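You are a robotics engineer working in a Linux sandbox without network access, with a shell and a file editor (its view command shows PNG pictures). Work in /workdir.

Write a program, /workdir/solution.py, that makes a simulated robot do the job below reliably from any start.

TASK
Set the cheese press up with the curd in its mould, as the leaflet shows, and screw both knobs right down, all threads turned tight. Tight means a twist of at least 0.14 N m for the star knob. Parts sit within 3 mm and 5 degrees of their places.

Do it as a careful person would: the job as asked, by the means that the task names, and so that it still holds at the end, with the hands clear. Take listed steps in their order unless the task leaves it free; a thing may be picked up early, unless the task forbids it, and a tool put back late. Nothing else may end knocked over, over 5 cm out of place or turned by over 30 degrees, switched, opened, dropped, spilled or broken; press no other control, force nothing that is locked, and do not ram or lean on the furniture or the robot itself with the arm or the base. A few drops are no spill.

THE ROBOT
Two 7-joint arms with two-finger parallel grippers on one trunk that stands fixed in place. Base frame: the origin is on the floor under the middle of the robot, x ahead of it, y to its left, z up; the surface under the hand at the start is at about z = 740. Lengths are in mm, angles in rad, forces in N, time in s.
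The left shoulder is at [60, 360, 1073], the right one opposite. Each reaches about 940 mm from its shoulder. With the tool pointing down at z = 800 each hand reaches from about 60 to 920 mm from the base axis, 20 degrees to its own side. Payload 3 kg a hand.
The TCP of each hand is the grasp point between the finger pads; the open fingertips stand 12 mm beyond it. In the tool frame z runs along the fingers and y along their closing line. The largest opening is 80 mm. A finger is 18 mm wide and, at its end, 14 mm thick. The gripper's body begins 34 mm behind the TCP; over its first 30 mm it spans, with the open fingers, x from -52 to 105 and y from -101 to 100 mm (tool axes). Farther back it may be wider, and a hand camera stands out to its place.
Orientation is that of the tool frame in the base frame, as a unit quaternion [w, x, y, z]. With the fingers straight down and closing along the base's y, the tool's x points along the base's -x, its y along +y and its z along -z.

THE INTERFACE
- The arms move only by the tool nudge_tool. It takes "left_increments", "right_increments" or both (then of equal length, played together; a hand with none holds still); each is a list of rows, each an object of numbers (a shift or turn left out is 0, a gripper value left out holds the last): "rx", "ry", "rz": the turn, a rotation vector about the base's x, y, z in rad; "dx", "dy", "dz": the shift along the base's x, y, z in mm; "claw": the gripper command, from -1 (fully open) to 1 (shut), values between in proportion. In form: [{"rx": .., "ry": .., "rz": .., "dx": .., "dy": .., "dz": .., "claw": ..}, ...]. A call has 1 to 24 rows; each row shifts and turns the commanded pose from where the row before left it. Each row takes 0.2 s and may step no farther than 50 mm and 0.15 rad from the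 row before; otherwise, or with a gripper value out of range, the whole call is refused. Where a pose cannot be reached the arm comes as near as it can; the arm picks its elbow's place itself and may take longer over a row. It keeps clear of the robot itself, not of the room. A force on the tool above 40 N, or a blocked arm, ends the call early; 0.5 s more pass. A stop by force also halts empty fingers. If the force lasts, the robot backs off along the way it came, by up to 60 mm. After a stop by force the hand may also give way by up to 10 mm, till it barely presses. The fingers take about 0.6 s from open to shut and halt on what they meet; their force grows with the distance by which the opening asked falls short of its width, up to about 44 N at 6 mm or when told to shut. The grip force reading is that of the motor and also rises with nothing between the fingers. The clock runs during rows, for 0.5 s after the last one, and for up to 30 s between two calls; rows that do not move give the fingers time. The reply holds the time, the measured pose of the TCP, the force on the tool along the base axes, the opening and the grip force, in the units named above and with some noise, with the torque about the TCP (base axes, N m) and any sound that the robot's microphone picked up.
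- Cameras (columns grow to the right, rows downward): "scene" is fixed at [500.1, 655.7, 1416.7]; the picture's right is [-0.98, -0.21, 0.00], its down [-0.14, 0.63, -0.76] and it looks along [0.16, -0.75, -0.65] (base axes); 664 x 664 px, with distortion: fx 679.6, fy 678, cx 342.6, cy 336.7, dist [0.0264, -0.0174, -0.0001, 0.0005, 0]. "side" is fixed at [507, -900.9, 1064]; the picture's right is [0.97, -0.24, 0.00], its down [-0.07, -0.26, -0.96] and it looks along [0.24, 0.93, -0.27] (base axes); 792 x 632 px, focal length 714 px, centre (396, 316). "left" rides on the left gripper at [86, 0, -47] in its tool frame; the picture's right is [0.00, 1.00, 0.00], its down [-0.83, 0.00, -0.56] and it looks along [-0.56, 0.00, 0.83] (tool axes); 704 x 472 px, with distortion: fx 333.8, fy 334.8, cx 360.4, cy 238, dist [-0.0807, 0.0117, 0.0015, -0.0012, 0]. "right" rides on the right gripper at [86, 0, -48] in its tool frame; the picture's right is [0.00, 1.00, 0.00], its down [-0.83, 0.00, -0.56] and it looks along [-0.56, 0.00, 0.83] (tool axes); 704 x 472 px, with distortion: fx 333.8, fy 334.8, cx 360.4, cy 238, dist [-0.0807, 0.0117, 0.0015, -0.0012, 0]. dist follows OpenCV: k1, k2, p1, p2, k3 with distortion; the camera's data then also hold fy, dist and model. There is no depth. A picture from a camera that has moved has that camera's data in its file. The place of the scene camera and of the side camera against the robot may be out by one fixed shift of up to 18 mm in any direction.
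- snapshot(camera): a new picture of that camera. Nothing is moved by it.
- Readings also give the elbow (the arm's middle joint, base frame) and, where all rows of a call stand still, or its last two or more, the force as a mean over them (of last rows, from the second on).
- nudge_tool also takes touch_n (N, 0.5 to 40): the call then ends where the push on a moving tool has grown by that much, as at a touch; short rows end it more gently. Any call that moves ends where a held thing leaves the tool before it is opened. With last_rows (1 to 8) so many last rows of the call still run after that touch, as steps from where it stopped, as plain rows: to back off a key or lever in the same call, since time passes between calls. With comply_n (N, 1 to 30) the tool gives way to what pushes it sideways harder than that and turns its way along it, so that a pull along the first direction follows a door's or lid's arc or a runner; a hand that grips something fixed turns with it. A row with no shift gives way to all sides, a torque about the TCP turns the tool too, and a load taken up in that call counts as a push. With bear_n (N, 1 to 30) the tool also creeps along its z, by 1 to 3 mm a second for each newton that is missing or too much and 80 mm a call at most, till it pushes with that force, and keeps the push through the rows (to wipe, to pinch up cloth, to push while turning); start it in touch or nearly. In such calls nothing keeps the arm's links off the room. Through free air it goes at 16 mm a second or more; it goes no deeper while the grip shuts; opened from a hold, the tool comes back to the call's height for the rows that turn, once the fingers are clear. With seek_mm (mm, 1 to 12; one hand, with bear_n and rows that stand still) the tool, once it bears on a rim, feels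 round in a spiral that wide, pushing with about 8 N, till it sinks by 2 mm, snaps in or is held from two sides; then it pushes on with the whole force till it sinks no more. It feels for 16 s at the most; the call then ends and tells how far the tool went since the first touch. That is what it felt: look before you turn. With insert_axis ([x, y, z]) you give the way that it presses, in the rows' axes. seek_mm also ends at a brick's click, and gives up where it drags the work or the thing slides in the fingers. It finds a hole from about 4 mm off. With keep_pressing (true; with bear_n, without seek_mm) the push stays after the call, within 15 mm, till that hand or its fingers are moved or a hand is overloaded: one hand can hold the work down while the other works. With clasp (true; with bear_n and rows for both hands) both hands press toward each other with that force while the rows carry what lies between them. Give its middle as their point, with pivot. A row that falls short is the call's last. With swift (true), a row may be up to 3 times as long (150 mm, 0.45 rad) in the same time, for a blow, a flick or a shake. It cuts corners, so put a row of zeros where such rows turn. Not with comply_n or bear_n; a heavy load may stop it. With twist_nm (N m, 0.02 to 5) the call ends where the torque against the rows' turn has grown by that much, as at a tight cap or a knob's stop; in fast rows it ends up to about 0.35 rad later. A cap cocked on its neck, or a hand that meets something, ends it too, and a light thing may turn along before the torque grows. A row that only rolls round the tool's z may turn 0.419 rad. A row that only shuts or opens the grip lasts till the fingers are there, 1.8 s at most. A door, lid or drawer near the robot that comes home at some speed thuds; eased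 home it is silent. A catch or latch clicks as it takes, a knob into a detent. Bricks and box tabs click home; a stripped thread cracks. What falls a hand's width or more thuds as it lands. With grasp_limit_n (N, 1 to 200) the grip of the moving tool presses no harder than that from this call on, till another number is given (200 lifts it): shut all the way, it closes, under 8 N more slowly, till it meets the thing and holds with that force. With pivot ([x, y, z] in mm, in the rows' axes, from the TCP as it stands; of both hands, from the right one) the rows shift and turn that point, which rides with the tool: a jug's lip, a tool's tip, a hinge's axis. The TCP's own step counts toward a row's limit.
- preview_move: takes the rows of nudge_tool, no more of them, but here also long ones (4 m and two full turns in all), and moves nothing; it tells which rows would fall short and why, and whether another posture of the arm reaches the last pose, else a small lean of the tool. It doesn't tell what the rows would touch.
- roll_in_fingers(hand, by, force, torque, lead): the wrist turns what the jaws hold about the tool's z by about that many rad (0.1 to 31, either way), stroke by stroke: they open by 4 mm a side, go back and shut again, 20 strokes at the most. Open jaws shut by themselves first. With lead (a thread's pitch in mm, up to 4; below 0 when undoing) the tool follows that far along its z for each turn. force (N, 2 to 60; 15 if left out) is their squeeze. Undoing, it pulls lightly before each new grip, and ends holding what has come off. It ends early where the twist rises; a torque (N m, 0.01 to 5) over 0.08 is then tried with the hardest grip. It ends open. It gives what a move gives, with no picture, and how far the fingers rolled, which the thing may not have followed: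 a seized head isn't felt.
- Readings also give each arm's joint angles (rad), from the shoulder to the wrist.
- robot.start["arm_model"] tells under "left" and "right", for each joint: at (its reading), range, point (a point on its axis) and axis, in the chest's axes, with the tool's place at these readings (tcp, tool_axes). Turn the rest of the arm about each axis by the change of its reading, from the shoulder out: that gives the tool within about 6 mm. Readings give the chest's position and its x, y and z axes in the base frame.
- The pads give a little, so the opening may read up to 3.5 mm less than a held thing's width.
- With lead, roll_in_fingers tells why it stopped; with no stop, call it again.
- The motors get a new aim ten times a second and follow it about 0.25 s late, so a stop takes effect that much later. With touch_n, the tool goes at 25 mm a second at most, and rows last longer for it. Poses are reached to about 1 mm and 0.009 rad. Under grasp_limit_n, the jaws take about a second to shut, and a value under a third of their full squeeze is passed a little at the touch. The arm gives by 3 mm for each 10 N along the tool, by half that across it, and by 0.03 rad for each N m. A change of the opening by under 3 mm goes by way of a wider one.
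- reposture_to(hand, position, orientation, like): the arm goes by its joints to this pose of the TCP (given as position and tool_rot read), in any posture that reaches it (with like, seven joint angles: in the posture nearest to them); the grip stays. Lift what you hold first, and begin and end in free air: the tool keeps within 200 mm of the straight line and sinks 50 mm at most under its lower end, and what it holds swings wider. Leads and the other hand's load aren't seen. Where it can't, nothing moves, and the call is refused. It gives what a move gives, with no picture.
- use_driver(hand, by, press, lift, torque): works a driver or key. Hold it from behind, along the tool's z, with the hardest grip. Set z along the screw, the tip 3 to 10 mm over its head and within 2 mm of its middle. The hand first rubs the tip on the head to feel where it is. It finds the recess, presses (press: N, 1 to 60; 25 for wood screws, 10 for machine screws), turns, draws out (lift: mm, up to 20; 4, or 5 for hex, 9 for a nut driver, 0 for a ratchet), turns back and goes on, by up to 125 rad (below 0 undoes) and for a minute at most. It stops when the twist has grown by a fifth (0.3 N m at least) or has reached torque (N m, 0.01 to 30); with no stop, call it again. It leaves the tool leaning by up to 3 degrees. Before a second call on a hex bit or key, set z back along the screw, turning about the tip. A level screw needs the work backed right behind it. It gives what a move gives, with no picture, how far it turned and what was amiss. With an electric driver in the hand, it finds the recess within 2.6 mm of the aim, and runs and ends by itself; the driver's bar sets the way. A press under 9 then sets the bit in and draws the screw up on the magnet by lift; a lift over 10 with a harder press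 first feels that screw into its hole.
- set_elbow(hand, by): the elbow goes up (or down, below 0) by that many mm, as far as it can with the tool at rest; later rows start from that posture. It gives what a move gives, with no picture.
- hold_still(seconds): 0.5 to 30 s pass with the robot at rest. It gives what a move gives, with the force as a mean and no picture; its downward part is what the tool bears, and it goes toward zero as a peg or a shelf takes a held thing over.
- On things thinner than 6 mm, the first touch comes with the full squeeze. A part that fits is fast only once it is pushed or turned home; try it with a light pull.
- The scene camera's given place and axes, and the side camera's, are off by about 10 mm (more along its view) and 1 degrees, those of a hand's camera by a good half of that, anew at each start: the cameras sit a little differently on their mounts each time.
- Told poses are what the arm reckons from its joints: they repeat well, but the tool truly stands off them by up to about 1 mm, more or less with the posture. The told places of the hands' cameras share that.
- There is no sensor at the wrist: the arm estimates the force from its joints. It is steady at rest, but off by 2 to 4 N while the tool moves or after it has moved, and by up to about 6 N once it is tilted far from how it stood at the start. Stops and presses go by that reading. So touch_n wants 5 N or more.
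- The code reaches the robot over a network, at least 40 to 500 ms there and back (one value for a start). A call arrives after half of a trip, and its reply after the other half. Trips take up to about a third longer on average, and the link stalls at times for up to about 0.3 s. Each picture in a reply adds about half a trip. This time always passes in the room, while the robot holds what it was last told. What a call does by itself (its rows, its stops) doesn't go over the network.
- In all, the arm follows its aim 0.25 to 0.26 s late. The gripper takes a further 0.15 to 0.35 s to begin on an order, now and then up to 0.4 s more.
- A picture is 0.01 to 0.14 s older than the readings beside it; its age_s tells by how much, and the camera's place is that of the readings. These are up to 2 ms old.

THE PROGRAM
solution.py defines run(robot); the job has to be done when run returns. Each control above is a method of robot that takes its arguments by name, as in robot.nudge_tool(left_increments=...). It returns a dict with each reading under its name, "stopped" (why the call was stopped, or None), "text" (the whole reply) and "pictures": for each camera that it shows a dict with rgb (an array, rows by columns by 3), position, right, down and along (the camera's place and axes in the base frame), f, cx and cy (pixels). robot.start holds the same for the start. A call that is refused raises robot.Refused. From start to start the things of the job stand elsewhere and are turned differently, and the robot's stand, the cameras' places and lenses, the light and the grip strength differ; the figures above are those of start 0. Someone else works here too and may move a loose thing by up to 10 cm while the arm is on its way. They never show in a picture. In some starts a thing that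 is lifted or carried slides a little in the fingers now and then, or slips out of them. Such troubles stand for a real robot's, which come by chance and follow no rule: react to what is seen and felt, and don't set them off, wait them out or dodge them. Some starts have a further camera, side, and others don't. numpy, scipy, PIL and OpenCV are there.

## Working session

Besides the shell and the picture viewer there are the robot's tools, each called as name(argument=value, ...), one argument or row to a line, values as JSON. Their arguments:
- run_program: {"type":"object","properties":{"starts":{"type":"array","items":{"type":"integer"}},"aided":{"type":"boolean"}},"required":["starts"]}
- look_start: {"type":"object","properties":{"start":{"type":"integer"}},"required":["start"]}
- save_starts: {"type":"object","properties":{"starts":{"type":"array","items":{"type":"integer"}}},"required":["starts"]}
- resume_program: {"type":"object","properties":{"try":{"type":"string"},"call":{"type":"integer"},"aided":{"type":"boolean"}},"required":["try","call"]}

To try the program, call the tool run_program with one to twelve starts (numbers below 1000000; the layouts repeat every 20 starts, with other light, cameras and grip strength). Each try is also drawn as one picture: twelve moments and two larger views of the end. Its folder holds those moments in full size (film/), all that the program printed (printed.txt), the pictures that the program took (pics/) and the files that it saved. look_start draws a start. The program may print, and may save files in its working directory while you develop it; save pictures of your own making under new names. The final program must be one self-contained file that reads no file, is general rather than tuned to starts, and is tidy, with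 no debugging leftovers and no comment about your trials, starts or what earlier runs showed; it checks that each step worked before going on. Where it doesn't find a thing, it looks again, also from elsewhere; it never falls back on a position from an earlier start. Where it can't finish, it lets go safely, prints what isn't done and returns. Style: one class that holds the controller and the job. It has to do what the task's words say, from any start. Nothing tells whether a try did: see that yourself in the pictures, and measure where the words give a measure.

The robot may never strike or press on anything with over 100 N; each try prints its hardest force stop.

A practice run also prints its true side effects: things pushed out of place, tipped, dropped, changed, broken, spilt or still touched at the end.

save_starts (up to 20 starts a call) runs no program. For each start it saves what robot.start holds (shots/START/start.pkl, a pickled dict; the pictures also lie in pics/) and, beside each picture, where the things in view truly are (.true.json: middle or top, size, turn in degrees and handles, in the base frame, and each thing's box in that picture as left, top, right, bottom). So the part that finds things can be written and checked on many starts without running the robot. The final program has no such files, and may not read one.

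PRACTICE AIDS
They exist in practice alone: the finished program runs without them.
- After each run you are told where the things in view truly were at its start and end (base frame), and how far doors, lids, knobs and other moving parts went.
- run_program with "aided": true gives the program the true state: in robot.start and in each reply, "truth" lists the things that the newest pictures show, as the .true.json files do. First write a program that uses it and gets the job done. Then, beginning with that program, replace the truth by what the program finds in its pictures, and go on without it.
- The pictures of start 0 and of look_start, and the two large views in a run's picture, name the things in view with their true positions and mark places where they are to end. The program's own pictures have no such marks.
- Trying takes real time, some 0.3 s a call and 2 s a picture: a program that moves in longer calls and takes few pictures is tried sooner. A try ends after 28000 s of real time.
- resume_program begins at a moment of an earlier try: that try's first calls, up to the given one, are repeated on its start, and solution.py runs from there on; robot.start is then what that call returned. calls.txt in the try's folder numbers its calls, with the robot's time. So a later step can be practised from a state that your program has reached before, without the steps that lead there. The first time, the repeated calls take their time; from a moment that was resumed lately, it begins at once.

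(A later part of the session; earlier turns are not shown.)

```bash
cd /workdir && cat src/c_vision.py src/d_detect.py
```

```text
# ---------------------------------------------------------------- fitting models to pictures

CAMERA_MOUNT = shift(86, 0, -47.5) @ turn(-0.5973 * Y) @ turn(math.pi / 2 * Z)
OPPONENT = np.array([[1 / 3, 1 / 3, 1 / 3], [0.9, -0.9, 0.0], [0.35, 0.35, -0.7]], np.float32)


def make_view(hand, picture, position, opening):
    """A picture in brightness and two colour channels, with the pose of the tool that took it."""
    axes = np.array([picture["right"], picture["down"], picture["along"]], float).T
    tool = shift(*position)
    tool[:3, :3] = Rotation.from_matrix(axes @ CAMERA_MOUNT[:3, :3].T).as_matrix()
    image = cv2.transform(np.asarray(picture["rgb"], np.float32), OPPONENT)
    image[..., 1:] = cv2.GaussianBlur(image[..., 1:], (0, 0), 0.7)
    return Record(hand=hand, tool=tool, opening=opening, image=image, camera=tool @ CAMERA_MOUNT,
                  focus=np.array([picture["f"], picture.get("fy", picture["f"])]),
                  centre=np.array([picture["cx"], picture["cy"]]),
                  dist=np.array(picture.get("dist", np.zeros(5)), float))


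def project(view, points):
    """Pixels of points given in the camera's frame."""
    depth = np.maximum(points[..., 2], 1.0)
    x, y = np.clip(points[..., 0] / depth, -2, 2), np.clip(points[..., 1] / depth, -2, 2)
    k1, k2, p1, p2, k3 = view.dist
    r2 = x * x + y * y
    radial = 1 + r2 * (k1 + r2 * (k2 + r2 * k3))
    return np.stack([x * radial + 2 * p1 * x * y + p2 * (r2 + 2 * x * x),
                     y * radial + 2 * p2 * x * y + p1 * (r2 + 2 * y * y)], -1) * view.focus + view.centre


def in_picture(view, pixels, margin=4):
    rows, columns = view.image.shape[:2]
    return ((pixels[..., 0] > margin) & (pixels[..., 0] < columns - 1 - margin)
            & (pixels[..., 1] > margin) & (pixels[..., 1] < rows - 1 - margin))


def sample(view, pixels):
    return cv2.remap(view.image, pixels.astype(np.float32), None, cv2.INTER_LINEAR, borderMode=cv2.BORDER_REPLICATE)


def hidden(shape, points, eye, grown=-0.15):
    """Which points the shape hides from the eye; all three are in the shape's frame."""
    ray = eye - points
    length = np.linalg.norm(ray, axis=1)
    ray = ray / length[:, None]
    ray[np.abs(ray) < 1e-9] = 1e-9
    blocked = np.zeros(len(points), bool)
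    for low, high in shape.boxes:
        a, b = (low - grown - points) / ray, (high + grown - points) / ray
        blocked |= np.minimum(np.maximum(a, b).min(1), length) > np.maximum(np.minimum(a, b).max(1), 0) + 0.2
    flat = np.maximum((ray[:, :2] ** 2).sum(1), 1e-12)
    for x, y, bore, outer, low, high in shape.tubes:
        offset = points[:, :2] - (x, y)
        middle = -(offset * ray[:, :2]).sum(1) / flat
        miss = (offset ** 2).sum(1) - middle ** 2 * flat
        half = np.sqrt(np.maximum((outer + grown) ** 2 - miss, 0) / flat)
        a, b = (low - grown - points[:, 2]) / ray[:, 2], (high + grown - points[:, 2]) / ray[:, 2]
        enter = np.maximum(np.maximum(np.minimum(a, b), middle - half), 0)
        leave = np.minimum(np.minimum(np.maximum(a, b), middle + half), length)
        inside = leave - enter
        if bore > 0:
            half = np.sqrt(np.maximum((bore - grown) ** 2 - miss, 0) / flat)
            inside -= np.maximum(np.minimum(leave, middle + half) - np.maximum(enter, middle - half), 0)
        blocked |= inside > 0.2
    return blocked


def edges_from(shape, eye):
    """The shape's sharp edges and the outlines of its round walls, as they stand for this eye."""
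    found = [shape.edges]
    for x, y, radius, low, high in shape.walls:
        bearing = math.atan2(eye[1] - y, eye[0] - x)
        spread = math.acos(min(1.0, radius / max(math.hypot(eye[0] - x, eye[1] - y), 1e-6)))
        for angle in (bearing - spread, bearing + spread) if spread > 0.3 else ():
            foot = (x + radius * math.cos(angle), y + radius * math.sin(angle))
            found.append(line((*foot, low), (*foot, high), max(1.0, (high - low) / 20)))
    return np.vstack(found)


def trace(view, shape, pose, blockers, reach):
    """Looks across each visible edge of the shape for edges in the picture, up to reach pixels off.
    pose is the shape's, and blockers are (shape, pose) pairs, all in the camera's frame."""
    eye = inverse(pose)[:3, 3]
    edges = edges_from(shape, eye)
    edges = edges[~hidden(shape, edges[:, :3], eye)]
    points = carry(pose, edges[:, :3])
    pixels = project(view, points)
    along = project(view, points + 0.1 * edges[:, 3:] @ pose[:3, :3].T) - pixels
    scale = np.linalg.norm(along, axis=1) * points[:, 2] / (0.1 * view.focus[0])
    keep = in_picture(view, pixels) & (points[:, 2] > 20) & (scale > 0.3)
    for other, where in blockers:
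        back = inverse(where)
        keep &= ~hidden(other, carry(back, points), back[:3, 3], 0.4)
    if keep.sum() < 6:
        return None
    pixels, along = pixels[keep], unit(along[keep])
    normals = along[:, ::-1] * (1, -1)
    offsets = np.arange(-reach - 1, reach + 1.01, 0.5)
    grid = pixels[:, None] + offsets[:, None] * normals[:, None]
    profile = sum(sample(view, grid + side * along[:, None]) for side in (-0.9, 0.0, 0.9)) / 3
    slope = np.linalg.norm(profile[:, 3:] - profile[:, :-3], axis=2) / 1.5
    contrast = slope / (0.5 * (profile[:, 3:, 0] + profile[:, :-3, 0]) + 30)
    left, middle, right = slope[:, :-2], slope[:, 1:-1], slope[:, 2:]
    nearby = cv2.dilate(slope, np.ones((1, 11), np.uint8))[:, 1:-1]
    strength = contrast[:, 1:-1] ** 2
    strength = strength / (strength + 0.03 ** 2) * ((middle > left) & (middle >= right) & (middle > 0.35 * nearby))
    places = offsets[2:-3] + 0.25 + 0.25 * (right - left) / np.maximum(2 * middle - left - right, 1e-6)
    best = np.argsort(-strength, axis=1)[:, :6]
    return Record(points=edges[keep, :3], pixels=pixels, normals=normals, reach=reach,
                  places=np.take_along_axis(places, best, 1), strength=np.take_along_axis(strength, best, 1))


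def linearise(sights, change, reach):
    """Traces every sight, and gives how far each edge point moves across its edge for each parameter."""
    traces = []
    for sight in sights:
        pose = sight.pose(change)
        found = trace(sight.view, sight.shape, pose, sight.blockers, reach)
        if found is None:
            continue
        found.rates = np.zeros((len(found.points), len(change)))
        for k in sight.depends:
            moved = carry(sight.pose(change + 1e-4 * np.eye(len(change))[k]), found.points)
            found.rates[:, k] = ((project(sight.view, moved) - found.pixels) * found.normals).sum(1) / 1e-4
        traces.append(found)
    if not traces:
        return None
    joined = {key: np.vstack([getattr(t, key) for t in traces]) for key in ("rates", "places", "strength")}
    weights = np.concatenate([np.full(len(t.points), min(1.0, 40 / len(t.points))) for t in traces])
    return Record(weights=weights, **joined)


def agreement(traced, step, width):
    """For each edge point and picture edge near it, how well they meet after a step of the parameters."""
    misses = (traced.rates @ step)[:, None] - traced.places
    return misses, traced.strength * np.exp(-0.5 * (misses / width) ** 2)


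def search(sights, change, spread, reach):
    """A random search for the parameters that lay most edge points on picture edges."""
    draws = np.random.default_rng(0).standard_normal((5, 700, len(change)))
    for scale, width in ((1.0, 1.6), (0.4, 1.2)):
        traced = linearise(sights, change, reach)
        if traced is None:
            break
        offsets = np.arange(-reach, reach + 0.01, 0.5)
        table = (traced.strength[:, :, None] * np.exp(-0.5 * ((offsets - traced.places[:, :, None]) / width) ** 2))
        table = np.pad(table.max(1) - 0.5 * table.max(1).mean(1, keepdims=True), ((0, 0), (1, 1)))
        seeds, rows = np.zeros((1, len(change))), np.arange(len(table))
        for draw, narrowing in zip(draws, (0.7, 0.35, 0.2, 0.1, 0.05)):
            steps = np.vstack([seeds, np.resize(seeds, draw.shape) + draw * spread * scale * narrowing])
            cells = np.clip(np.rint(2 * (steps @ traced.rates.T + reach) + 1), 0, table.shape[1] - 1).astype(int)
            score = table[rows, cells].mean(1) - 0.004 * (((change + steps) / spread) ** 2).sum(1)
            seeds = steps[np.argsort(-score)[:max(1, int(60 * narrowing))]]
        change = change + seeds[0]
    return change


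def fit(sights, spread, reach=0, change=None):
    """Fits parameters, each known to about its spread, so that the models' edges meet the pictures'.
    Gives them and the share of the visible edge points that then lie on an edge."""
    spread = np.maximum(np.array(spread, float), 1e-6)
    change = np.zeros(len(spread)) if change is None else change
    if reach:
        change = search(sights, change, spread, reach)
    for widths in ((2.0, 1.5, 1.2, 1.0), (1.0, 0.8, 0.7, 0.6), (0.6, 0.6, 0.6)):
        traced = linearise(sights, change, 5)
        if traced is None:
            return change, 0.0
        step = np.zeros(len(spread))
        for width in widths:
            misses, meets = agreement(traced, step, width)
            shares = meets / (meets.sum(1, keepdims=True) + 0.15) * (traced.weights / (0.6 * width) ** 2)[:, None]
            normal = traced.rates.T @ (traced.rates * shares.sum(1, keepdims=True)) + np.diag(spread ** -2.0)
            step -= np.linalg.solve(normal, traced.rates.T @ (shares * misses).sum(1) + (change + step) / spread ** 2)
        change = change + step
    return change, float(agreement(traced, step, 0.8)[1].max(1).mean())


def fit_widely(sights, spread, tries, enough, reach=12):
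    """Fits from several starting points, until one gives a good enough share. Gives the best."""
    seeds = np.random.default_rng(1).uniform(-1.8, 1.8, (tries, len(spread))) * spread
    best = None
    for seed in seeds * np.minimum(1, np.arange(tries) / 4)[:, None]:
        found = fit(sights, spread, reach, seed)
        if best is None or found[1] > best[1] + 0.02:
            best = found
        if best[1] >= enough:
            break
    return best


def pad_sight(view, mount, first=0):
    """The finger pads in a view; six parameters from the first on move the camera on its mount."""
    return Record(view=view, shape=pad_marks(view.opening), blockers=[], depends=range(first, first + 6),
                  pose=lambda change: inverse(nudged(mount, change[first:first + 6])))


def mount_from_pads(views):
    """How a camera sits on its hand, by where it sees the finger pads."""
    sights, spread = [pad_sight(view, CAMERA_MOUNT) for view in views], np.array([6, 6, 6, 0.007, 0.007, 0.007])
    change, _ = fit_widely(sights[::2], spread, 400, 0.85, 16)
    return nudged(CAMERA_MOUNT, fit(sights, spread, 0, change)[0])


# ---------------------------------------------------------------- finding things on the table

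TABLE, BOARD = 740.0, 7.7
AREA = (520.0, 1040.0, -700.0, 660.0)
CELL = 1.6
PARTS = {"tray": 1, "mould": 1, "curd": 1, "follower": 1, "pusher": 1, "oak bar": 1, "spring": 2, "red bar": 1,
         "collar": 2, "knob": 2}
GROUNDS = ("base", "square board", "peg board")
ROUND = ("mould", "curd", "follower", "pusher", "spring", "collar")

# Against the bare table: log brightness, log red over green, log green over blue; then how far brightness strays.
COLOURS = {
    "base": (-0.29, -0.29, -0.40, 0.35), "tray": (0.15, -0.25, -0.34, 0.7), "mould": (0.45, -0.21, -0.33, 0.4),
    "curd": (0.41, -0.17, -0.11, 0.25), "follower": (0.07, -0.63, -0.68, 0.4), "pusher": (-0.03, 0.05, 0.01, 0.3),
    "oak bar": (-0.2, 0.06, 0.04, 0.3), "spring": (-0.25, -0.63, 0.0, 0.5), "red bar": (-0.35, 0.62, -0.27, 0.4),
    "collar": (-0.2, 0.01, 0.62, 0.6), "knob": (-0.65, -0.26, -0.38, 0.45), "square board": (0.19, -0.11, -0.12, 0.25),
    "peg board": (0.19, -0.11, -0.12, 0.25), "leaflet": (0.35, -0.21, -0.33, 0.4), "table": (0.0, 0.0, 0.0, 0.35),
}


def rest(level, turns=1, span=math.pi, tip=0.0, lift=0.0):
    """A way to lie: with its clearest outline at that level, tried at so many headings, tipped about y and lifted."""
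    return Record(level=level, pose=shift(0, 0, lift) @ turn(tip * Y),
                  headings=(np.arange(turns) - turns // 2) * span / turns)


RESTS = {
    "base": [rest(22, 60)], "tray": [rest(16, 24, 2 * math.pi)], "mould": [rest(64)], "curd": [rest(46)],
    "follower": [rest(7)], "pusher": [rest(35)], "oak bar": [rest(18, 60)], "spring": [rest(28)],
    "red bar": [rest(12, 60)], "collar": [rest(9)], "knob": [rest(18, 4, math.pi / 3)],
    "square board": [rest(8, 30, math.pi / 2)], "peg board": [rest(8, 60)],
    "leaflet": [rest(2, 21, 0.5, -57 * DEG, 2)],
}


def log_colour(image):
    logs = np.log(np.maximum(cv2.transform(image, np.linalg.inv(OPPONENT)), 0) + 6)
    return cv2.transform(logs, np.array([[1 / 3, 1 / 3, 1 / 3], [1, -1, 0], [0, 1, -1]]))


def likeness(colour, kind):
    """From 0 to 1, how much these colours, taken against the table's, are those of the kind."""
    *mean, stray = COLOURS[kind]
    spread = 0.055 + 0.16 * math.hypot(*mean[1:])
    return np.exp(-0.5 * (((colour - np.float32(mean)) / np.float32([stray, spread, spread])) ** 2).sum(-1))


def fingers_in(view):
    """The fingers and their pose in the camera's frame."""
    return fingers(view.opening), inverse(view.camera) @ view.tool


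def beside_fingers(view):
    """A mask of the pixels that the fingers leave free."""
    mask = np.ones(view.image.shape[:2], np.uint8)
    shape, pose = fingers_in(view)
    for low, high in shape.boxes:
        corners = project(view, carry(pose, list(itertools.product(*zip(low - 1.5, high + 1.5)))))
        cv2.fillConvexPoly(mask, cv2.convexHull(corners.astype(np.int32)), 0)
    return mask


def from_above(view, height, area):
    """The picture redrawn on a level plane, with the weight that each cell of it deserves."""
    x, y = np.meshgrid(*[np.arange(low + 1.5 * CELL, high, 4 * CELL) for low, high in (area[:2], area[2:])])
    points = carry(inverse(view.camera), np.stack([x, y, height + 0 * x], -1))
    weight = (points[..., 2] > 0.5 * np.abs(points[..., :2]).max(-1)) * (300 / np.linalg.norm(points, axis=-1)) ** 4
    pixels, weight = (cv2.resize(a.astype(np.float32), None, fx=4, fy=4) for a in (project(view, points), weight))
    free = cv2.remap(beside_fingers(view), pixels, None, cv2.INTER_NEAREST)
    return sample(view, pixels), np.minimum(weight, 2) * cv2.erode(free, np.ones((3, 3), np.uint8))


def table_colour(views):
    """The colour of the bare table in these pictures: the middle one of their wood colours."""
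    colours = np.vstack([log_colour(image)[weight > 0.2] for image, weight in
                         (from_above(view, TABLE, AREA) for view in views)])
    return np.median(colours[(colours[:, 1] > 0.12) & (colours[:, 2] > 0.15)], 0)


def plan_view(views, height, area):
    """What the views agree on in a level plane: the direction of its edges, and each view's colours."""
    edges, total, colours = 0.0, 0.02, []
    for view in views:
        image, weight = from_above(view, height, area)
        dx, dy = (cv2.Sobel(image, cv2.CV_32F, k, 1 - k) / (8 * (image[..., :1] + 30)) for k in (1, 0))
        xx, yy, xy = (dx * dx).sum(-1), (dy * dy).sum(-1), (dx * dy).sum(-1)
        edges = edges + np.stack([xx - yy, 2 * xy]) * weight / (xx + yy + 0.03 ** 2)
        total = total + weight
        colours.append((log_colour(image) - view.table, weight))
    return Record(edges=edges / total, total=total, colours=colours)


def coloured(plan, kind):
    return sum(likeness(colour, kind) * weight for colour, weight in plan.colours) / plan.total


def stencil(points, values, half):
    grid = np.zeros((2 * half + 1, 2 * half + 1), np.float32)
    cells = np.clip(np.rint(points[:, :2] / CELL).astype(int) + half, 0, 2 * half)
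    np.add.at(grid, (cells[:, 1], cells[:, 0]), values / len(points))
    return grid


def guesses(kind, way, plan, ground, area, count):
    """The poses at which the outline and the colour of a shape that lies that way best meet the plan view."""
    shape, colour = SHAPES[kind], coloured(plan, kind)
    pose = way.pose
    eye = carry(inverse(pose), 1e4 * Z)
    edges = edges_from(shape, eye)
    edges = edges[~hidden(shape, edges[:, :3], eye)]
    points, tangents, face = carry(pose, edges[:, :3]), edges[:, 3:] @ pose[:3, :3].T, carry(pose, shape.skin[::3])
    near = (np.abs(points[:, 2] - way.level) < 7) & (np.abs(tangents[:, 2]) < 0.9)
    points, tangents, face = points[near], tangents[near], face[np.abs(face[:, 2] - way.level - 19) < 21]
    half = int(np.linalg.norm(np.vstack([points, face])[:, :2], axis=1).max() / CELL) + 2
    scores = []
    for angle in way.headings:
        turned = carry(turn(angle * Z), points)
        double = 2 * (np.arctan2(tangents[:, 0], -tangents[:, 1]) + angle)
        outline = sum(cv2.filter2D(channel, -1, stencil(turned, values, half), borderType=cv2.BORDER_CONSTANT)
                      for channel, values in zip(plan.edges, (np.cos(double), np.sin(double))))
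        filling = cv2.filter2D(colour, -1, stencil(carry(turn(angle * Z), face), 1.0, half),
                               borderType=cv2.BORDER_CONSTANT)
        scores.append(np.maximum(outline, 0) * filling)
    best, found = np.max(scores, 0), []
    for _ in range(count):
        row, column = np.unravel_index(best.argmax(), best.shape)
        angle = way.headings[np.argmax([score[row, column] for score in scores])]
        place = shift(area[0] + CELL * column, area[2] + CELL * row, ground)
        found.append((float(best[row, column]), place @ turn(angle * Z) @ pose))
        cv2.circle(best, (int(column), int(row)), int(min(shape.radius, 25) / CELL) + 2, 0, -1)
    return found


def thing_sight(view, shape, pose, others=(), first=0):
    """A shape in a view, behind the fingers and other things; six parameters from the first on move it."""
    back = inverse(view.camera)
    blockers = [fingers_in(view)] + [(SHAPES[other.kind], back @ other.pose) for other in others]
    return Record(view=view, shape=shape, blockers=blockers, depends=range(first, first + 6),
                  pose=lambda change: back @ nudged(pose, change[first:first + 6]))


def showing(views, kind, pose):
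    """The views that show this thing best."""
    def distance(view):
        middle = carry(inverse(view.camera) @ pose, SHAPES[kind].height / 2 * Z)
        inside = middle[2] > 20 and in_picture(view, project(view, middle), -SHAPES[kind].radius / 2)
        return np.linalg.norm(middle) if inside else math.inf
    ranked = sorted(views, key=distance)
    return [view for view in ranked[:5] if distance(view) < min(650, 1.7 * distance(ranked[0]) + 150)]


def colour_share(sights, kind):
    """How much the visible surface of the sighted thing has the colour of its kind."""
    shares = []
    for sight in sights:
        pose, shape = sight.pose(np.zeros(6)), sight.shape
        skin = shape.skin[::len(shape.skin) // 300]
        points = carry(pose, skin[~hidden(shape, skin, inverse(pose)[:3, 3])])
        pixels = project(sight.view, points)
        keep = in_picture(sight.view, pixels) & (points[:, 2] > 20)
        for other, where in sight.blockers:
            keep &= ~hidden(other, carry(inverse(where), points), inverse(where)[:3, 3], 0.4)
        if keep.any():
            shares.append(likeness(log_colour(sample(sight.view, pixels[None, keep]))[0] - sight.view.table, kind))
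    return float(np.concatenate(shares).mean()) if shares else 0.0


def ground_under(points, others):
    """The height of the table, a board or the base's plate at these points."""
    heights = np.full(len(points), TABLE)
    for other in others:
        if other.kind in GROUNDS:
            (_, high), = SHAPES[other.kind].boxes
            inside = (np.abs(carry(inverse(other.pose), points)[:, :2]) < high[:2]).all(1)
            heights[inside] = np.maximum(heights[inside], TABLE + high[2])
    return heights


def resting(kind, way, pose, others, sway):
    """How a thing that lies that way, with its outline about where the pose has it, rests on the ground.
    Over an edge it tips as if its weight were shifted by sway."""
    seen = carry(pose @ inverse(way.pose), way.level * Z)
    level = turn(heading(pose @ inverse(way.pose)) * Z)
    skin = carry(level @ way.pose, SHAPES[kind].skin[::3])
    skin, lean = skin[skin[:, 2] < skin[:, 2].min() + 8], np.eye(4)
    lowest = skin[:, 2].min()
    for _ in range(2):
        foot = seen - way.level * lean[:3, 2]
        needed = ground_under(skin + foot, others) - skin[:, 2] + lowest
        plane = linprog([1, *sway], -np.c_[np.ones(len(skin)), skin[:, :2]], -needed,
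                        bounds=[(None, None), (-0.55, 0.55), (-0.55, 0.55)]).x
        lean = turn_between(Z, [-plane[1], -plane[2], 1])
    return shift(*(seen - way.level * lean[:3, 2])[:2], plane[0]) @ lean @ level @ way.pose


def way_of(kind, pose):
    return min(RESTS[kind], key=lambda way: abs(way.pose[2, 2] - pose[2, 2]))


def settle(kind, pose, views, others=(), slack=3.0):
    """Fits a thing to the views: resting on the ground or, where that shows clearly better, leaning freely."""
    shape, views, seeds = SHAPES[kind], showing(views, kind, pose), []
    for sway in ((0, 0), (4, 4), (-4, 4), (-4, -4), (4, -4)) if kind in PARTS else ():
        seed = resting(kind, way_of(kind, pose), pose, others, sway)
        if all(np.abs(difference(seed, other)[2:] * (0.5, 30, 30, 0)).max() > 1 for other in seeds):
            seeds.append(seed)
    spin = 0.0 if kind in ROUND and pose[2, 2] > 0.7 else min(0.15, 2 * slack / shape.radius)
    blockers, tried = [other for other in others if other.kind == "base"], []

    def attempt(seed, rise, lean, tries, handicap):
        sights = [thing_sight(view, shape, seed, blockers) for view in views]
        change, share = fit_widely(sights, np.array([slack, slack, rise, lean, lean, spin]), tries, 0.62)
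        tried.append((share - handicap, share, nudged(seed, change)))

    for seed in seeds or [pose]:
        leaning = seed[2, 2] < 0.9995 and kind in PARTS
        attempt(seed, *((1.2, 0.03) if leaning else (0.7, 0.003)), 2, 0.01 * len(tried))
    if kind in PARTS and 0.3 < max(entry[1] for entry in tried) < 0.6:
        attempt(max(tried, key=lambda entry: entry[0])[2], 4, min(0.15, 9 / shape.radius), 3, 0.1)
    _, share, pose = max(tried, key=lambda entry: entry[0])
    colour = colour_share([thing_sight(view, shape, pose, blockers) for view in views], kind)
    return Record(kind=kind, pose=pose, share=share, colour=colour, score=share * math.sqrt(colour))


def overlap(thing, other):
    """Whether two things would stand in the same place."""
    gap = np.linalg.norm(carry(thing.pose, SHAPES[thing.kind].height / 2 * Z)
                         - carry(other.pose, SHAPES[other.kind].height / 2 * Z))
    reach = min(20, max(SHAPES[thing.kind].radius, SHAPES[other.kind].radius))
    return gap < reach and (thing.kind in PARTS) == (other.kind in PARTS)


def detect(kind, views, plans, count, area=AREA, others=()):
    """So many of the likeliest things of a kind in the views, best first, apart from the others.
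    plans keeps the plan views for the next call."""
    found = []
    for way, ground in itertools.product(RESTS[kind], (0, BOARD) if kind in PARTS else (0,)):
        height = TABLE + 4 * round((ground + way.level) / 4)
        if height not in plans:
            plans[height] = plan_view(views, height, area)
        found += guesses(kind, way, plans[height], TABLE + ground, area, 4 if kind in PARTS else 1)
    things = []
    for likelihood, pose in sorted(found, key=lambda guess: -guess[0]):
        sure = [thing for thing in things if thing.share > 0.55 and thing.colour > 0.15]
        if len(sure) >= count or likelihood < 0.04:
            break
        if not any(overlap(Record(kind=kind, pose=pose), other) for other in [*sure, *others]):
            things.append(settle(kind, pose, views, others))
    kept = []
    for thing in sorted(things, key=lambda thing: -thing.score):
        if not any(overlap(thing, other) for other in [*kept, *others]):
            kept.append(thing)
    return kept[:count]


def face_pins(base, views):
    """Turns the base round if its pins show better at the other side."""
    pins = model([circle(2.9, z, x, y, 1.0) for x, y in BASE_PINS for z in (DECK, DECK + 7)],
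                 [(x, y, 0, 2.9, DECK, DECK + 8) for x, y in BASE_PINS])
    base.pose = max((base.pose, base.pose @ turn(math.pi * Z)), key=lambda pose: fit(
        [thing_sight(view, pins, pose) for view in showing(views, "base", pose)], [0.5, 0.5, 0.5, 0, 0, 0])[1])


def adjust(views, mounts, things):
    """Fits the cameras' mounts and the things' poses together to all views, and gives the mounts."""
    first = {hand: 6 * k for k, hand in enumerate(mounts)}
    sights = [pad_sight(view, mounts[view.hand], first[view.hand]) for view in views]
    for place, thing in zip(itertools.count(6 * len(mounts), 6), things):
        for view in showing(views, thing.kind, thing.pose):
            def pose(change, view=view, thing=thing, place=place):
                camera = view.tool @ nudged(mounts[view.hand], change[first[view.hand]:][:6])
                return inverse(camera) @ nudged(thing.pose, change[place:place + 6])
            sights.append(Record(view=view, shape=SHAPES[thing.kind], blockers=[fingers_in(view)], pose=pose,
                                 depends=np.r_[first[view.hand] + np.arange(6), place + np.arange(6)]))
    spreads = [[1, 1, 1, 0.008, 0.008, 0.008]] * len(mounts)
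    spreads += [[2, 2, 0.7, 0.002, 0.002, 0 if thing.kind in ROUND else 0.01] for thing in things]
    changes = fit(sights, np.ravel(spreads))[0].reshape(-1, 6)
    for thing, change in zip(things, changes[len(mounts):]):
        thing.pose = nudged(thing.pose, change)
    return {hand: nudged(mounts[hand], change) for hand, change in zip(mounts, changes)}
```

```bash
cd /workdir && cat src/e_plan.py; cat tmp/plan1.py; cat tmp/det2.py; cat tmp/dev.py
```

```text
# ---------------------------------------------------------------- reach, clearance, grips and paths

SHOULDERS = {"left": np.array([60.0, 360.0, 1073.0]), "right": np.array([60.0, -360.0, 1073.0])}
SIDES = {"left": 1, "right": -1}
DOWN = turn(math.pi * Y)
LONGEST_STRETCH = 712.0
ROLL_RANGE = (-3.648, 2.077)
MAP_CORNER, MAP_SIZE = np.array([380, -800]), np.array([820, 1600])
MARGINS = (2, 4, 7, 11, 17, 26)


def lattice(xs, ys, zs):
    return np.array(list(itertools.product(xs, ys, zs)), float)


# Points on the hand's body in the tool's frame: palm, flanks, the box, the camera, its stalk and the last link.
HAND = np.vstack([
    lattice(steps(-32, 32, 11), steps(-101, 101, 11), [-34]), lattice([-32, 32], steps(-101, 101, 11), [-56, -80, -102]),
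    lattice(steps(-32, 32, 11), [-101, 101], [-100]), lattice([-25, 25], steps(-97, 75, 12), [-124, -147]),
    lattice([-52, -42], steps(-20, 20, 11), [-39, -60, -82]), lattice(steps(73, 106, 11), steps(-17, 17, 12), [-36, -75]),
    lattice(steps(40, 68, 10), [-8, 8], [-52, -85]), *[circle(49, -z, gap=13)[:, :3] for z in (100, 130, 160, 190)]])
BALL = np.vstack([circle(58 * math.sin(a), -58 * math.cos(a), gap=26)[:, :3] for a in (0.5, 1.0, 1.55)] + [-58 * Z])


def finger_points(opening):
    """Points on the ends of the fingers and of their shoulders, in the tool's frame."""
    return np.vstack([lattice(steps(low[0], high[0], 4.5), steps(low[1], high[1], 4.7), [high[2]])
                      for low, high in fingers(opening).boxes])


def posture(hand, tools):
    """How an arm stands, elbow up, for each of these tool poses."""
    axis = tools[:, :3, 2]
    hub = tools[:, :3, 3] - 207 * axis - SHOULDERS[hand]
    forearm = unit(unit(hub) - 0.5 * Z)
    for _ in range(4):
        ahead = unit(forearm - (forearm * axis).sum(1, keepdims=True) * axis)
        wrist = hub - 88 * ahead
        stretch = np.linalg.norm(wrist, axis=1, keepdims=True)
        bend = np.arccos(np.clip((stretch ** 2 + 392.8 ** 2 - 326.6 ** 2) / (2 * 392.8 * stretch), -1, 1)) + 0.212
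        slope = np.arcsin(wrist[:, 2:] / stretch) - bend
        forearm = np.cos(slope) * unit(wrist * (1, 1, 0)) + np.sin(slope) * Z
    roll = SIDES[hand] * np.arctan2(-(ahead * tools[:, :3, 1]).sum(1), -(ahead * tools[:, :3, 0]).sum(1))
    roll = np.where(roll > sum(ROLL_RANGE) / 2 + math.pi, roll - 2 * math.pi, roll)
    return Record(wrist=wrist + SHOULDERS[hand], stretch=stretch[:, 0], ahead=ahead, forearm=forearm, roll=roll,
                  sideways=np.cross(ahead, axis), flex=np.arccos(np.clip((forearm * axis).sum(1), -1, 1)))


def strain(hand, tools):
    """A cost for each tool pose: low well within reach, endless beyond it or over at the other arm's side."""
    arm = posture(hand, tools)
    spare = np.minimum(arm.roll - ROLL_RANGE[0], ROLL_RANGE[1] - arm.roll)
    lean = np.arccos(np.clip(-tools[:, 2, 2], -1, 1))
    cost = (np.maximum(arm.stretch - 675, 0) / 20) ** 2 + 4 * np.maximum(0.5 - spare, 0) + 0.6 * (lean / 0.35) ** 2
    fine = (arm.stretch < LONGEST_STRETCH) & (spare > 0.15) & (arm.flex > 0.3) & (lean < 1.0)
    return np.where(fine & (tools[:, 1, 3] * SIDES[hand] > -260), cost + 0.05 * np.abs(arm.roll), math.inf)


def map_cells(points):
    cells = np.clip((points[..., :2] - MAP_CORNER + 0.5).astype(np.int32), 0, MAP_SIZE - 1)
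    return cells[..., 0] * MAP_SIZE[1] + cells[..., 1]


def relief(things):
    """Height maps of the things on the table, one for each margin by which they are widened."""
    heights = np.full(MAP_SIZE.prod(), TABLE, np.float32)
    for thing in things:
        points = carry(thing.pose, SHAPES[thing.kind].skin)
        np.maximum.at(heights, map_cells(points), points[:, 2].astype(np.float32))
    maps = [heights.reshape(MAP_SIZE)]
    for growth in np.diff(MARGINS, prepend=0):
        maps.append(cv2.dilate(maps[-1], cv2.getStructuringElement(cv2.MORPH_ELLIPSE, (2 * growth + 1,) * 2)))
    return [heights.ravel() for heights in maps[1:]]


def spread_out(tools, points):
    return points.astype(np.float32) @ tools[:, :3, :3].transpose(0, 2, 1).astype(np.float32) + tools[:, None, :3, 3]


def rises(maps, hand, tools, opening, load=None):
    """How far each tool pose would have to rise for the arm to clear everything, by ever wider margins."""
    arm = posture(hand, tools)
    balls = [arm.wrist + a * arm.ahead - b * arm.forearm + c * arm.sideways for a, b, c in (
        (0, 0, -70), (0, 0, -25), (0, 0, 25), (0, 0, 70), (45, 0, 0), (0, 60, -45), (0, 60, 45), (0, 125, -30),
        (0, 125, 30), (0, 190, 0), (0, 255, 0))]
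    groups = [(spread_out(tools, finger_points(opening)), 1.0, (0, 1, 2, 4)), (spread_out(tools, HAND), 4.0, (2, 3, 4, 5)),
              ((np.stack(balls, 1)[:, :, None] + BALL).reshape(len(tools), -1, 3), 8.0, (4, 5, 5, 5))]
    if load is not None:
        groups.append((spread_out(tools, load), 1.0, (0, 1, 2, 4)))
    needs = []
    for points, gap, levels in groups:
        cells = map_cells(points)
        needs.append([(maps[level][cells] - points[..., 2]).max(1) + gap for level in levels])
    return np.max(needs, 0)


def raised(tools, heights):
    tools = np.array(tools)
    tools[..., 2, 3] += heights
    return tools


def judge(maps, hand, tools, opening, give, per_mm, headroom):
    """The cost of each tool pose and the rise that it needs, of which give is allowed.
    The arm must also reach the pose raised by the headroom."""
    cost, rise = np.maximum(strain(hand, tools), strain(hand, raised(tools, headroom))), np.zeros(len(tools))
    fine = np.flatnonzero(np.isfinite(cost))
    for some in np.array_split(fine, len(fine) // 400 + 1) if len(fine) else ():
        needs = np.maximum(rises(maps, hand, tools[some], opening)[:3], 0)
        options = np.where(needs <= give, per_mm * needs + 1.5 * (needs[:, None] < needs - 0.5).sum(1), math.inf)
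        rise[some] = np.take_along_axis(needs, options.argmin(0)[None], 0)[0]
        cost[some] += options.min(0)
    return cost, rise


def handling(width, tips, seat, entry, drop=1.0, force=200.0, support="base"):
    """width: between the pads. tips: how far the fingertips stay over the part's underside.
    seat, entry: that underside's height over the base's, when home and when it first meets the press.
    drop: how far it may slide home after it is let go. support: what it is centred on."""
    return Record(width=width, tips=tips, seat=seat, entry=entry, drop=drop, force=force, support=support)


HANDLING = {
    "tray": handling(3, 4.5, 22.5, 31), "mould": handling(64, 36, 25.5, 32, support="tray"),
    "curd": handling(54, 35, 25.5, 90, 40, 4.5, "mould"), "follower": handling(16, 12, 73.5, 90, 8, support="mould"),
    "pusher": handling(35.6, 17, 81, 101, 8, support="follower"), "oak bar": handling(40, 3, 116, ROD_TOP, 52),
    "spring": handling(15.6, 14, 134, ROD_TOP, 22), "red bar": handling(24, 1.5, 164, ROD_TOP, 14),
    "collar": handling(22, 1.5, 176, ROD_TOP, 6), "knob": handling(34, 4.5, 197, ROD_TOP),
}


def grip_pose(tips, lean):
    """The tool leaning about its closing line, its fingers' lowest point at height tips, its pads on the z axis."""
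    pose = turn(lean * Y) @ DOWN
    lowest = carry(pose, finger_points(0))[:, 2].min()
    pads = carry(pose, (float(np.clip(-9 * lean, -4, 4)), 0, 7))
    return shift(-pads[0], 0, tips - lowest) @ pose


def grips_for(kind):
    """The ways to hold a part, as tool poses in its frame; their costs; whether each is square enough to fit it;
    and the turns about its axis that leave the part the same."""
    tips, found = HANDLING[kind].tips, []
    if kind == "tray":
        for angle, side, lean, shallow in itertools.product(range(-60, 241, 10), (-1, 1), range(-30, 31, 15), (0, 6)):
            site = turn(angle * DEG * Z) @ shift(50.5) @ turn(side * math.pi / 2 * Z)
            found.append((site @ grip_pose(tips + shallow, lean * DEG), 0.15 * shallow + abs(lean) / 30, True))
        turns = [0]
    elif kind.endswith("bar"):
        for along, lean, skew in itertools.product(range(-72, 73, 12), range(-36, 37, 9), range(-32, 33, 16)):
            found.append((shift(along) @ turn(skew * DEG * Z) @ grip_pose(tips, lean * DEG),
                          (along / 35) ** 2 + abs(skew) / 8, skew == 0 and abs(along) < 50))
        turns = [0, 180]
    else:
        found = [(grip_pose(tips, lean * DEG), 0.0, True) for lean in range(-42, 43, 6)]
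        turns = range(0, 360, 10)
    poses, costs, square = (np.array(column) for column in zip(*found))
    alone = Record(kind=kind, pose=shift(780, 360, TABLE))
    free = rises(relief([alone]), "left", alone.pose @ poses, min(80, HANDLING[kind].width + 30 - 16 * (kind == "tray")))[0] < 0.5
    return Record(poses=poses[free], costs=costs[free], square=square[free],
                  turns=np.array([turn(a * DEG * Z) for a in turns]))


GRIPS = {kind: grips_for(kind) for kind in PARTS}


def best_turns(maps, hand, kind, pose, grips, opening, give, per_mm, headroom, window=0):
    """For each grip, the cheapest tool pose that holds the part at this pose, with its cost and its rise.
    With a window, so many turns to either side must be possible too."""
    tools = pose @ GRIPS[kind].turns[:, None] @ grips[None]
    cost, rise = (a.reshape(tools.shape[:2]) for a in judge(maps, hand, tools.reshape(-1, 4, 4), opening, give,
                                                            per_mm, headroom))
    cost = np.max([np.roll(cost, k, 0) for k in range(-window, window + 1)], 0) + 1e-3 * np.minimum(cost, 99)
    best = cost.argmin(0), np.arange(len(grips))
    return Record(tools=tools[best], costs=cost[best], rises=rise[best])


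def picks(maps, hand, kind, pose):
    """For each grip, the best way to take a part at this pose, with the fingers wide open or else less so."""
    how, best = HANDLING[kind], None
    give = float(np.clip(SHAPES[kind].height - how.tips - 4.5, 0, 7))
    for gap, extra in ((14 if kind == "tray" else 20, 0.0), (9, 1.0)):
        opening = min(80, how.width + gap + 10 * kind.endswith("bar") * (not extra))
        found = best_turns(maps, hand, kind, pose, GRIPS[kind].poses, opening, give, 0.5, 60)
        found.costs, found.openings = found.costs + extra + GRIPS[kind].costs, np.full(len(found.costs), opening)
        best = best or found
        better = found.costs < best.costs
        for key, values in vars(found).items():
            getattr(best, key)[better] = values[better]
    return best


def seatings(maps, hand, kind, seat, grips):
    """For each grip, the best way to let a part go at its seat in the press."""
    how = HANDLING[kind]
    found = best_turns(maps, hand, kind, seat, grips, how.width + 7, how.drop, 0.06, how.entry - how.seat + 14,
                       3 * (kind == "knob"))
    found.costs += 2 * np.maximum(-found.tools[:, 2, 0], 0)
    return found


def set_downs(maps, hand, kind, spot, grips):
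    """For each grip, the best way to set a part down on a free spot."""
    return best_turns(maps, hand, kind, spot, grips, min(80, HANDLING[kind].width + 12), 2.5, 0.5, 60)


def free_spots(maps, kind, things, bare):
    """Poses at which a part would stand level on bare ground, with room round it."""
    skin = SHAPES[kind].skin
    footprint, spots = skin[::len(skin) // 150] * (1, 1, 0), []
    angles = range(0, 360, 30) if kind == "tray" else range(0, 180, 15) if kind.endswith("bar") else [0]
    for x, y in itertools.product(range(570, 800, 20), range(-560, 561, 20)):
        ground = ground_under(np.array([[x, y, TABLE]]), things)[0]
        if ground > TABLE + 10 or maps[5][map_cells(np.array([x, y]))] > ground + 1.5:
            continue
        for angle in angles:
            pose = shift(x, y, ground) @ turn(angle * DEG * Z)
            points = carry(pose, footprint)
            cells = map_cells(points)
            if (maps[4][cells].max() < ground + 1.5 and bare[cells].mean() > 0.97
                    and ground_under(carry(pose, 1.1 * footprint), things).min() == ground):
                spots.append(pose)
    return spots


def cheapest(taking, leaving):
    """The cheapest hand and grip, given each hand's ways to take a part and to leave it."""
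    hand = min(taking, key=lambda hand: (taking[hand].costs + leaving[hand].costs).min())
    costs, take = taking[hand].costs + leaving[hand].costs, taking[hand]
    k = costs.argmin()
    return Record(cost=costs[k], hand=hand, tool=raised(take.tools[k], take.rises[k]), opening=take.openings[k], spot=None)


def plan_move(part, seat, others, bare, hands=tuple(SIDES)):
    """How to take a part: straight to its seat or, where that is much easier, first to a free spot."""
    kind, grips = part.kind, GRIPS[part.kind]
    maps, rest_maps = relief([part, *others]), relief(others)
    taking = {hand: picks(maps, hand, kind, part.pose) for hand in hands}
    seating = {hand: seatings(rest_maps, hand, kind, seat, grips.poses) for hand in SIDES}
    for ways in seating.values():
        ways.costs[~grips.square] = math.inf
    best = cheapest(taking, seating)
    if best.cost < 7:
        return best
    seat_costs = {hand: (ways.costs + grips.costs).min() for hand, ways in seating.items()}
    first = min(taking, key=lambda hand: taking[hand].costs.min())
    if best.cost < min(seat_costs.values()) + taking[first].costs.min() + 6:
        return best
    second, spots = min(seat_costs, key=seat_costs.get), free_spots(rest_maps, kind, others, bare)

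    def rough_cost(spot):
        costs = np.linalg.norm((spot - part.pose)[:2, 3]) / 300
        for hand, ways in ((first, taking[first]), (second, seating[second])):
            tools = spot @ grips.turns[::len(grips.turns) // 6 + 1, None] @ grips.poses[np.argsort(ways.costs)[:3]]
            costs += min(50, strain(hand, tools.reshape(-1, 4, 4)).min())
        return costs

    for spot in sorted(spots, key=rough_cost)[:36:3]:
        leg = cheapest({first: taking[first]}, {first: set_downs(rest_maps, first, kind, spot, grips.poses)})
        leg.cost += 4 + cheapest({second: picks(rest_maps, second, kind, spot)}, seating).cost
        if leg.cost < best.cost:
            best, leg.spot = leg, spot
    return best


def sweep(hand, start, goal, count):
    """Tool poses from start to goal: round the shoulder, and with a roll that the wrist's range allows."""
    ends = []
    for tool, roll in zip((start, goal), SIDES[hand] * posture(hand, np.array([start, goal])).roll):
        x, y, z = tool[:3, 3] - SHOULDERS[hand]
        bearing = math.atan2(y, x)
        local = turn(-bearing * Z) @ tool
        lean = turn_between(-Z, local[:3, 2])
        twist = roll + wrap(heading(inverse(lean) @ local @ DOWN) - roll)
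        ends.append(np.r_[bearing, math.hypot(x, y), z, twist, turn_vector(lean)])
    return np.array([shift(*SHOULDERS[hand]) @ turn(e[0] * Z) @ shift(e[1], 0, e[2]) @ turn(e[4:]) @ turn(e[3] * Z) @ DOWN
                     for e in np.linspace(*ends, count)])


def arch(heights):
    """The lowest line without a hollow that lies over these heights."""
    line_, places = np.array(heights, float), np.arange(len(heights))
    for a, b in itertools.combinations(places, 2):
        line_[a:b + 1] = np.maximum(line_[a:b + 1], np.interp(places[a:b + 1], (a, b), (heights[a], heights[b])))
    return line_


def route(maps, hand, start, goal, opening, load, floor):
    """Tool poses from over the start to over the goal, clear of everything, with nothing under the floor."""
    turning = np.ptp(posture(hand, np.array([start, goal])).roll) + angle_between(start[:3, 2], goal[:3, 2])
    tools = sweep(hand, start, goal, int(max(np.linalg.norm((goal - start)[:2, 3]) / 14, turning / 0.1)) + 2)
    lowest = finger_points(opening) if load is None else np.vstack([finger_points(opening), load])
    heights = np.full(len(tools), -math.inf)
    heights[[0, -1]] = start[2, 3], goal[2, 3]
    for _ in range(5):
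        need = np.maximum(rises(maps, hand, tools, opening, load)[3] + 12, floor - spread_out(tools, lowest)[..., 2].min(1))
        need = np.pad(tools[:, 2, 3] + need, 1, "edge")
        heights = arch(np.max([heights, need[:-2], need[1:-1], need[2:]], 0))
        tools[:, 2, 3] = heights
        excess = np.maximum(posture(hand, tools).stretch - LONGEST_STRETCH, 0)
        if excess.max() < 0.5:
            break
        tools[:, :3, 3] -= 1.1 * excess[:, None] * unit((tools[:, :3, 3] - SHOULDERS[hand]) * (1, 1, 0))
    return tools
from fing import *
import time,sys
ORDER=[('tray',0),('mould',0),('curd',0),('follower',0),('pusher',0),('oak bar',0),('spring',-80),('spring',80),('red bar',0),('collar',-80),('collar',80),('knob',-80),('knob',80)]
def world(s):
    TP=tposes(s); sh={5:-100,3:-50,6:-50,11:-50,18:-100,7:100,13:100,14:200,15:100,8:50,10:50,19:50}.get(s,0)
    O=[Record(kind=k,pose=T) for k,T,t in TP if k not in PARTS]
    for t in O:
        if t.kind=='base': t.pose[2,3]=TABLE
    if not any(t.kind=='peg board' for t in O): O.append(Record(kind='peg board',pose=shift(750,-315+sh,740)@turn(-Z*math.pi/2)))
    if not any(t.kind=='square board' for t in O): O.append(Record(kind='square board',pose=shift(750,245+sh,740)))
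    O.append(Record(kind='leaflet',pose=shift(922,-30+sh,740)@RESTS['leaflet'][0].pose))
    G=list(O)
    for k,T,t in TP:
        if k in PARTS: O.append(Record(kind=k,pose=resting(k,RESTS[k][0],T,G,(0,0))))
    bare=np.ones(MAP_SIZE,bool); bare[:545-380]=0; bare[:,800+430+sh:]=0
    return O,bare.ravel()
if __name__=='__main__':
  for s in [int(a) for a in sys.argv[1:]] or range(20):
    O,bare=world(s); base=[t for t in O if t.kind=='base'][0]; out=[]; t0=time.time(); done=[]
    for k,x in ORDER:
        seat=base.pose@shift(x,0,HANDLING[k].seat)
        part=min([t for t in O if t.kind==k and not any(t is d for d in done)],key=lambda t:np.linalg.norm(t.pose[:2,3]-seat[:2,3])); oth=[t for t in O if t is not part]; o=k[:3]+':'
        for it in range(3):
            p=plan_move(part,seat,oth,bare); g=inverse(part.pose)@p.tool
            o+=f"{p.hand[0].upper()}{p.cost:.0f}"+(f"<{math.asin(g[2,0])/DEG:.0f}" if abs(g[2,0])>.01 else '')
            if p.spot is None: break
            part.pose=p.spot; o+=f"@{p.spot[0,3]:.0f},{p.spot[1,3]:.0f}>"
        if p.spot is None and np.isfinite(p.cost):
            w=seatings(relief(oth),p.hand,k,seat,g[None]); 
            if w.rises[0]>1: o+=f"d{w.rises[0]:.0f}"
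        part.pose=seat; done.append(part); out.append(o)
    print(s,'%.0fs'%(time.time()-t0),' '.join(out),flush=True)
from det1 import *
def find_all(V):
    P={}; M={v.hand:inverse(v.tool)@v.camera for v in V}
    R={}; O=[]
    for kind in (*GROUNDS,'leaflet',*PARTS):
        R[kind]=detect(kind,V,P,PARTS.get(kind,1),others=O); O+=R[kind]
    face_pins(R['base'][0],V); fp=[]
    things=[t for k in R for t in R[k][:PARTS.get(k,1)]]
    M=adjust(V,M,[t for t in things if t.kind!='leaflet' and t.share>0.5])
    for v in V: v.camera=v.tool@M[v.hand]
    return R,M,fp
if __name__=='__main__':
  for s in [int(a) for a in sys.argv[1:]] or STARTS:
    t0=time.time(); V=survey(s); TP=tposes(s); out=[]
    R,M,fp=find_all(V); pickle.dump((R,M),open(f'tmp/found{s}.pkl','wb'))
    for k in R:
        n=PARTS.get(k,1); o=k[:4]
        for t in R[k][:n]:
            c=carry(t.pose,[0,-11*(k=='tray'),0])+t.pose[:3,2]*{'base':103,'peg board':10}.get(k,SHAPES[k].height/2)
            TT=[(np.linalg.norm((carry(T,[0,-11*(k=='tray'),{'base':103,'peg board':10}.get(k,SHAPES[k].height/2)])-c)),T,tl) for kk,T,tl in TP if kk==k]
            o+=f" {100*t.share:.0f}"
            if TT:
                e,T,tl=min(TT,key=lambda e:e[0]); te=angle_between(t.pose[:3,2],Z)/DEG-tl; ye=wrap((heading(t.pose)-heading(T))*{'knob':6,'oak bar':2,'red bar':2,'square board':4,'peg board':2}.get(k,1))/{'knob':6,'oak bar':2,'red bar':2,'square board':4,'peg board':2}.get(k,1)/DEG
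                if e>1.6 or abs(te)>2.5 or (k not in ROUND and abs(ye)>(5 if k=='knob' else 1.5)): o+=f"!e{e:.1f}t{te:.0f}/{tl}y{ye:.0f}"
        if len(R[k])>n: o+=f"({100*R[k][n].share:.0f},{100*R[k][n].colour:.0f})"
        out.append(o)
    print(s,'%.0fs'%(time.time()-t0),np.round(fp,2),' '.join(out),flush=True)
import sys,glob,pickle,os
sys.path.insert(0,'/workdir/tmp')
from pk import grid
for _f in sorted(glob.glob('/workdir/src/[a-y]_*.py')): exec(compile(open(_f).read(),_f,'exec'))
np.set_printoptions(suppress=True,precision=3,linewidth=200)
if 'CAMERA_MOUNT' not in globals():
    CAMERA_MOUNT=shift(86,0,-47.5); CAMERA_MOUNT[:3,:3]=Rotation.from_matrix(np.array([[0,1,0],[-0.8269,0,-0.5624],[-0.5624,0,0.8269]]).T).as_matrix()
def loadv(f):
    r=pickle.load(open(f,'rb')); h,p=list(r['pictures'].items())[0]; st=r['read']
    v=make_view(h,p,st[h+'_position'],st[h+'_grip_width']); v.rgb=p['rgb']; v.f=f; v.told=np.array(p['position']); return v
def overlay(v,items,size=360,pad=12,box=None,gamma=0.75,raw=False):
    U=[]
    for shape,pose,bl in items:
        t=trace(v,shape,pose,bl,3)
        if t is not None:
            ok=(t.strength*np.exp(-0.5*(t.places/0.8)**2)).max(1); U.append(np.c_[t.pixels,ok])
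    U=np.vstack(U) if U else np.array([[352,236,0.]])
    if box is None:
        lo=U[:,:2].min(0)-pad; hi=U[:,:2].max(0)+pad; c=(lo+hi)/2; s=(hi-lo).max()
    else: c=np.array(box[:2],float); s=box[2]
    k=size/s; A=np.array([[-k,0,size/2+k*c[0]],[0,-k,size/2+k*c[1]]])
    im=cv2.warpAffine((255*(v.rgb[:,:,::-1]/255.)**gamma).astype(np.uint8),A,(size,size),flags=cv2.INTER_CUBIC)
    if not raw:
      for x,y,o in U:
        q=A@[x,y,1]; cv2.circle(im,(int(q[0]*16),int(q[1]*16)),14,(0,255,0) if o>0.4 else (255,0,255),-1,cv2.LINE_AA,4)
    return im
def truth(s):
    import json
    th={}
    for c in ['left','right','scene','side']:
        for t in json.load(open(f'/workdir/shots/{s%20}/pics/000_{c}.true.json'))['things']:
            if 'size' in t: th[(t['name'],tuple(t['centre']))]=t
    return list(th.values())
```

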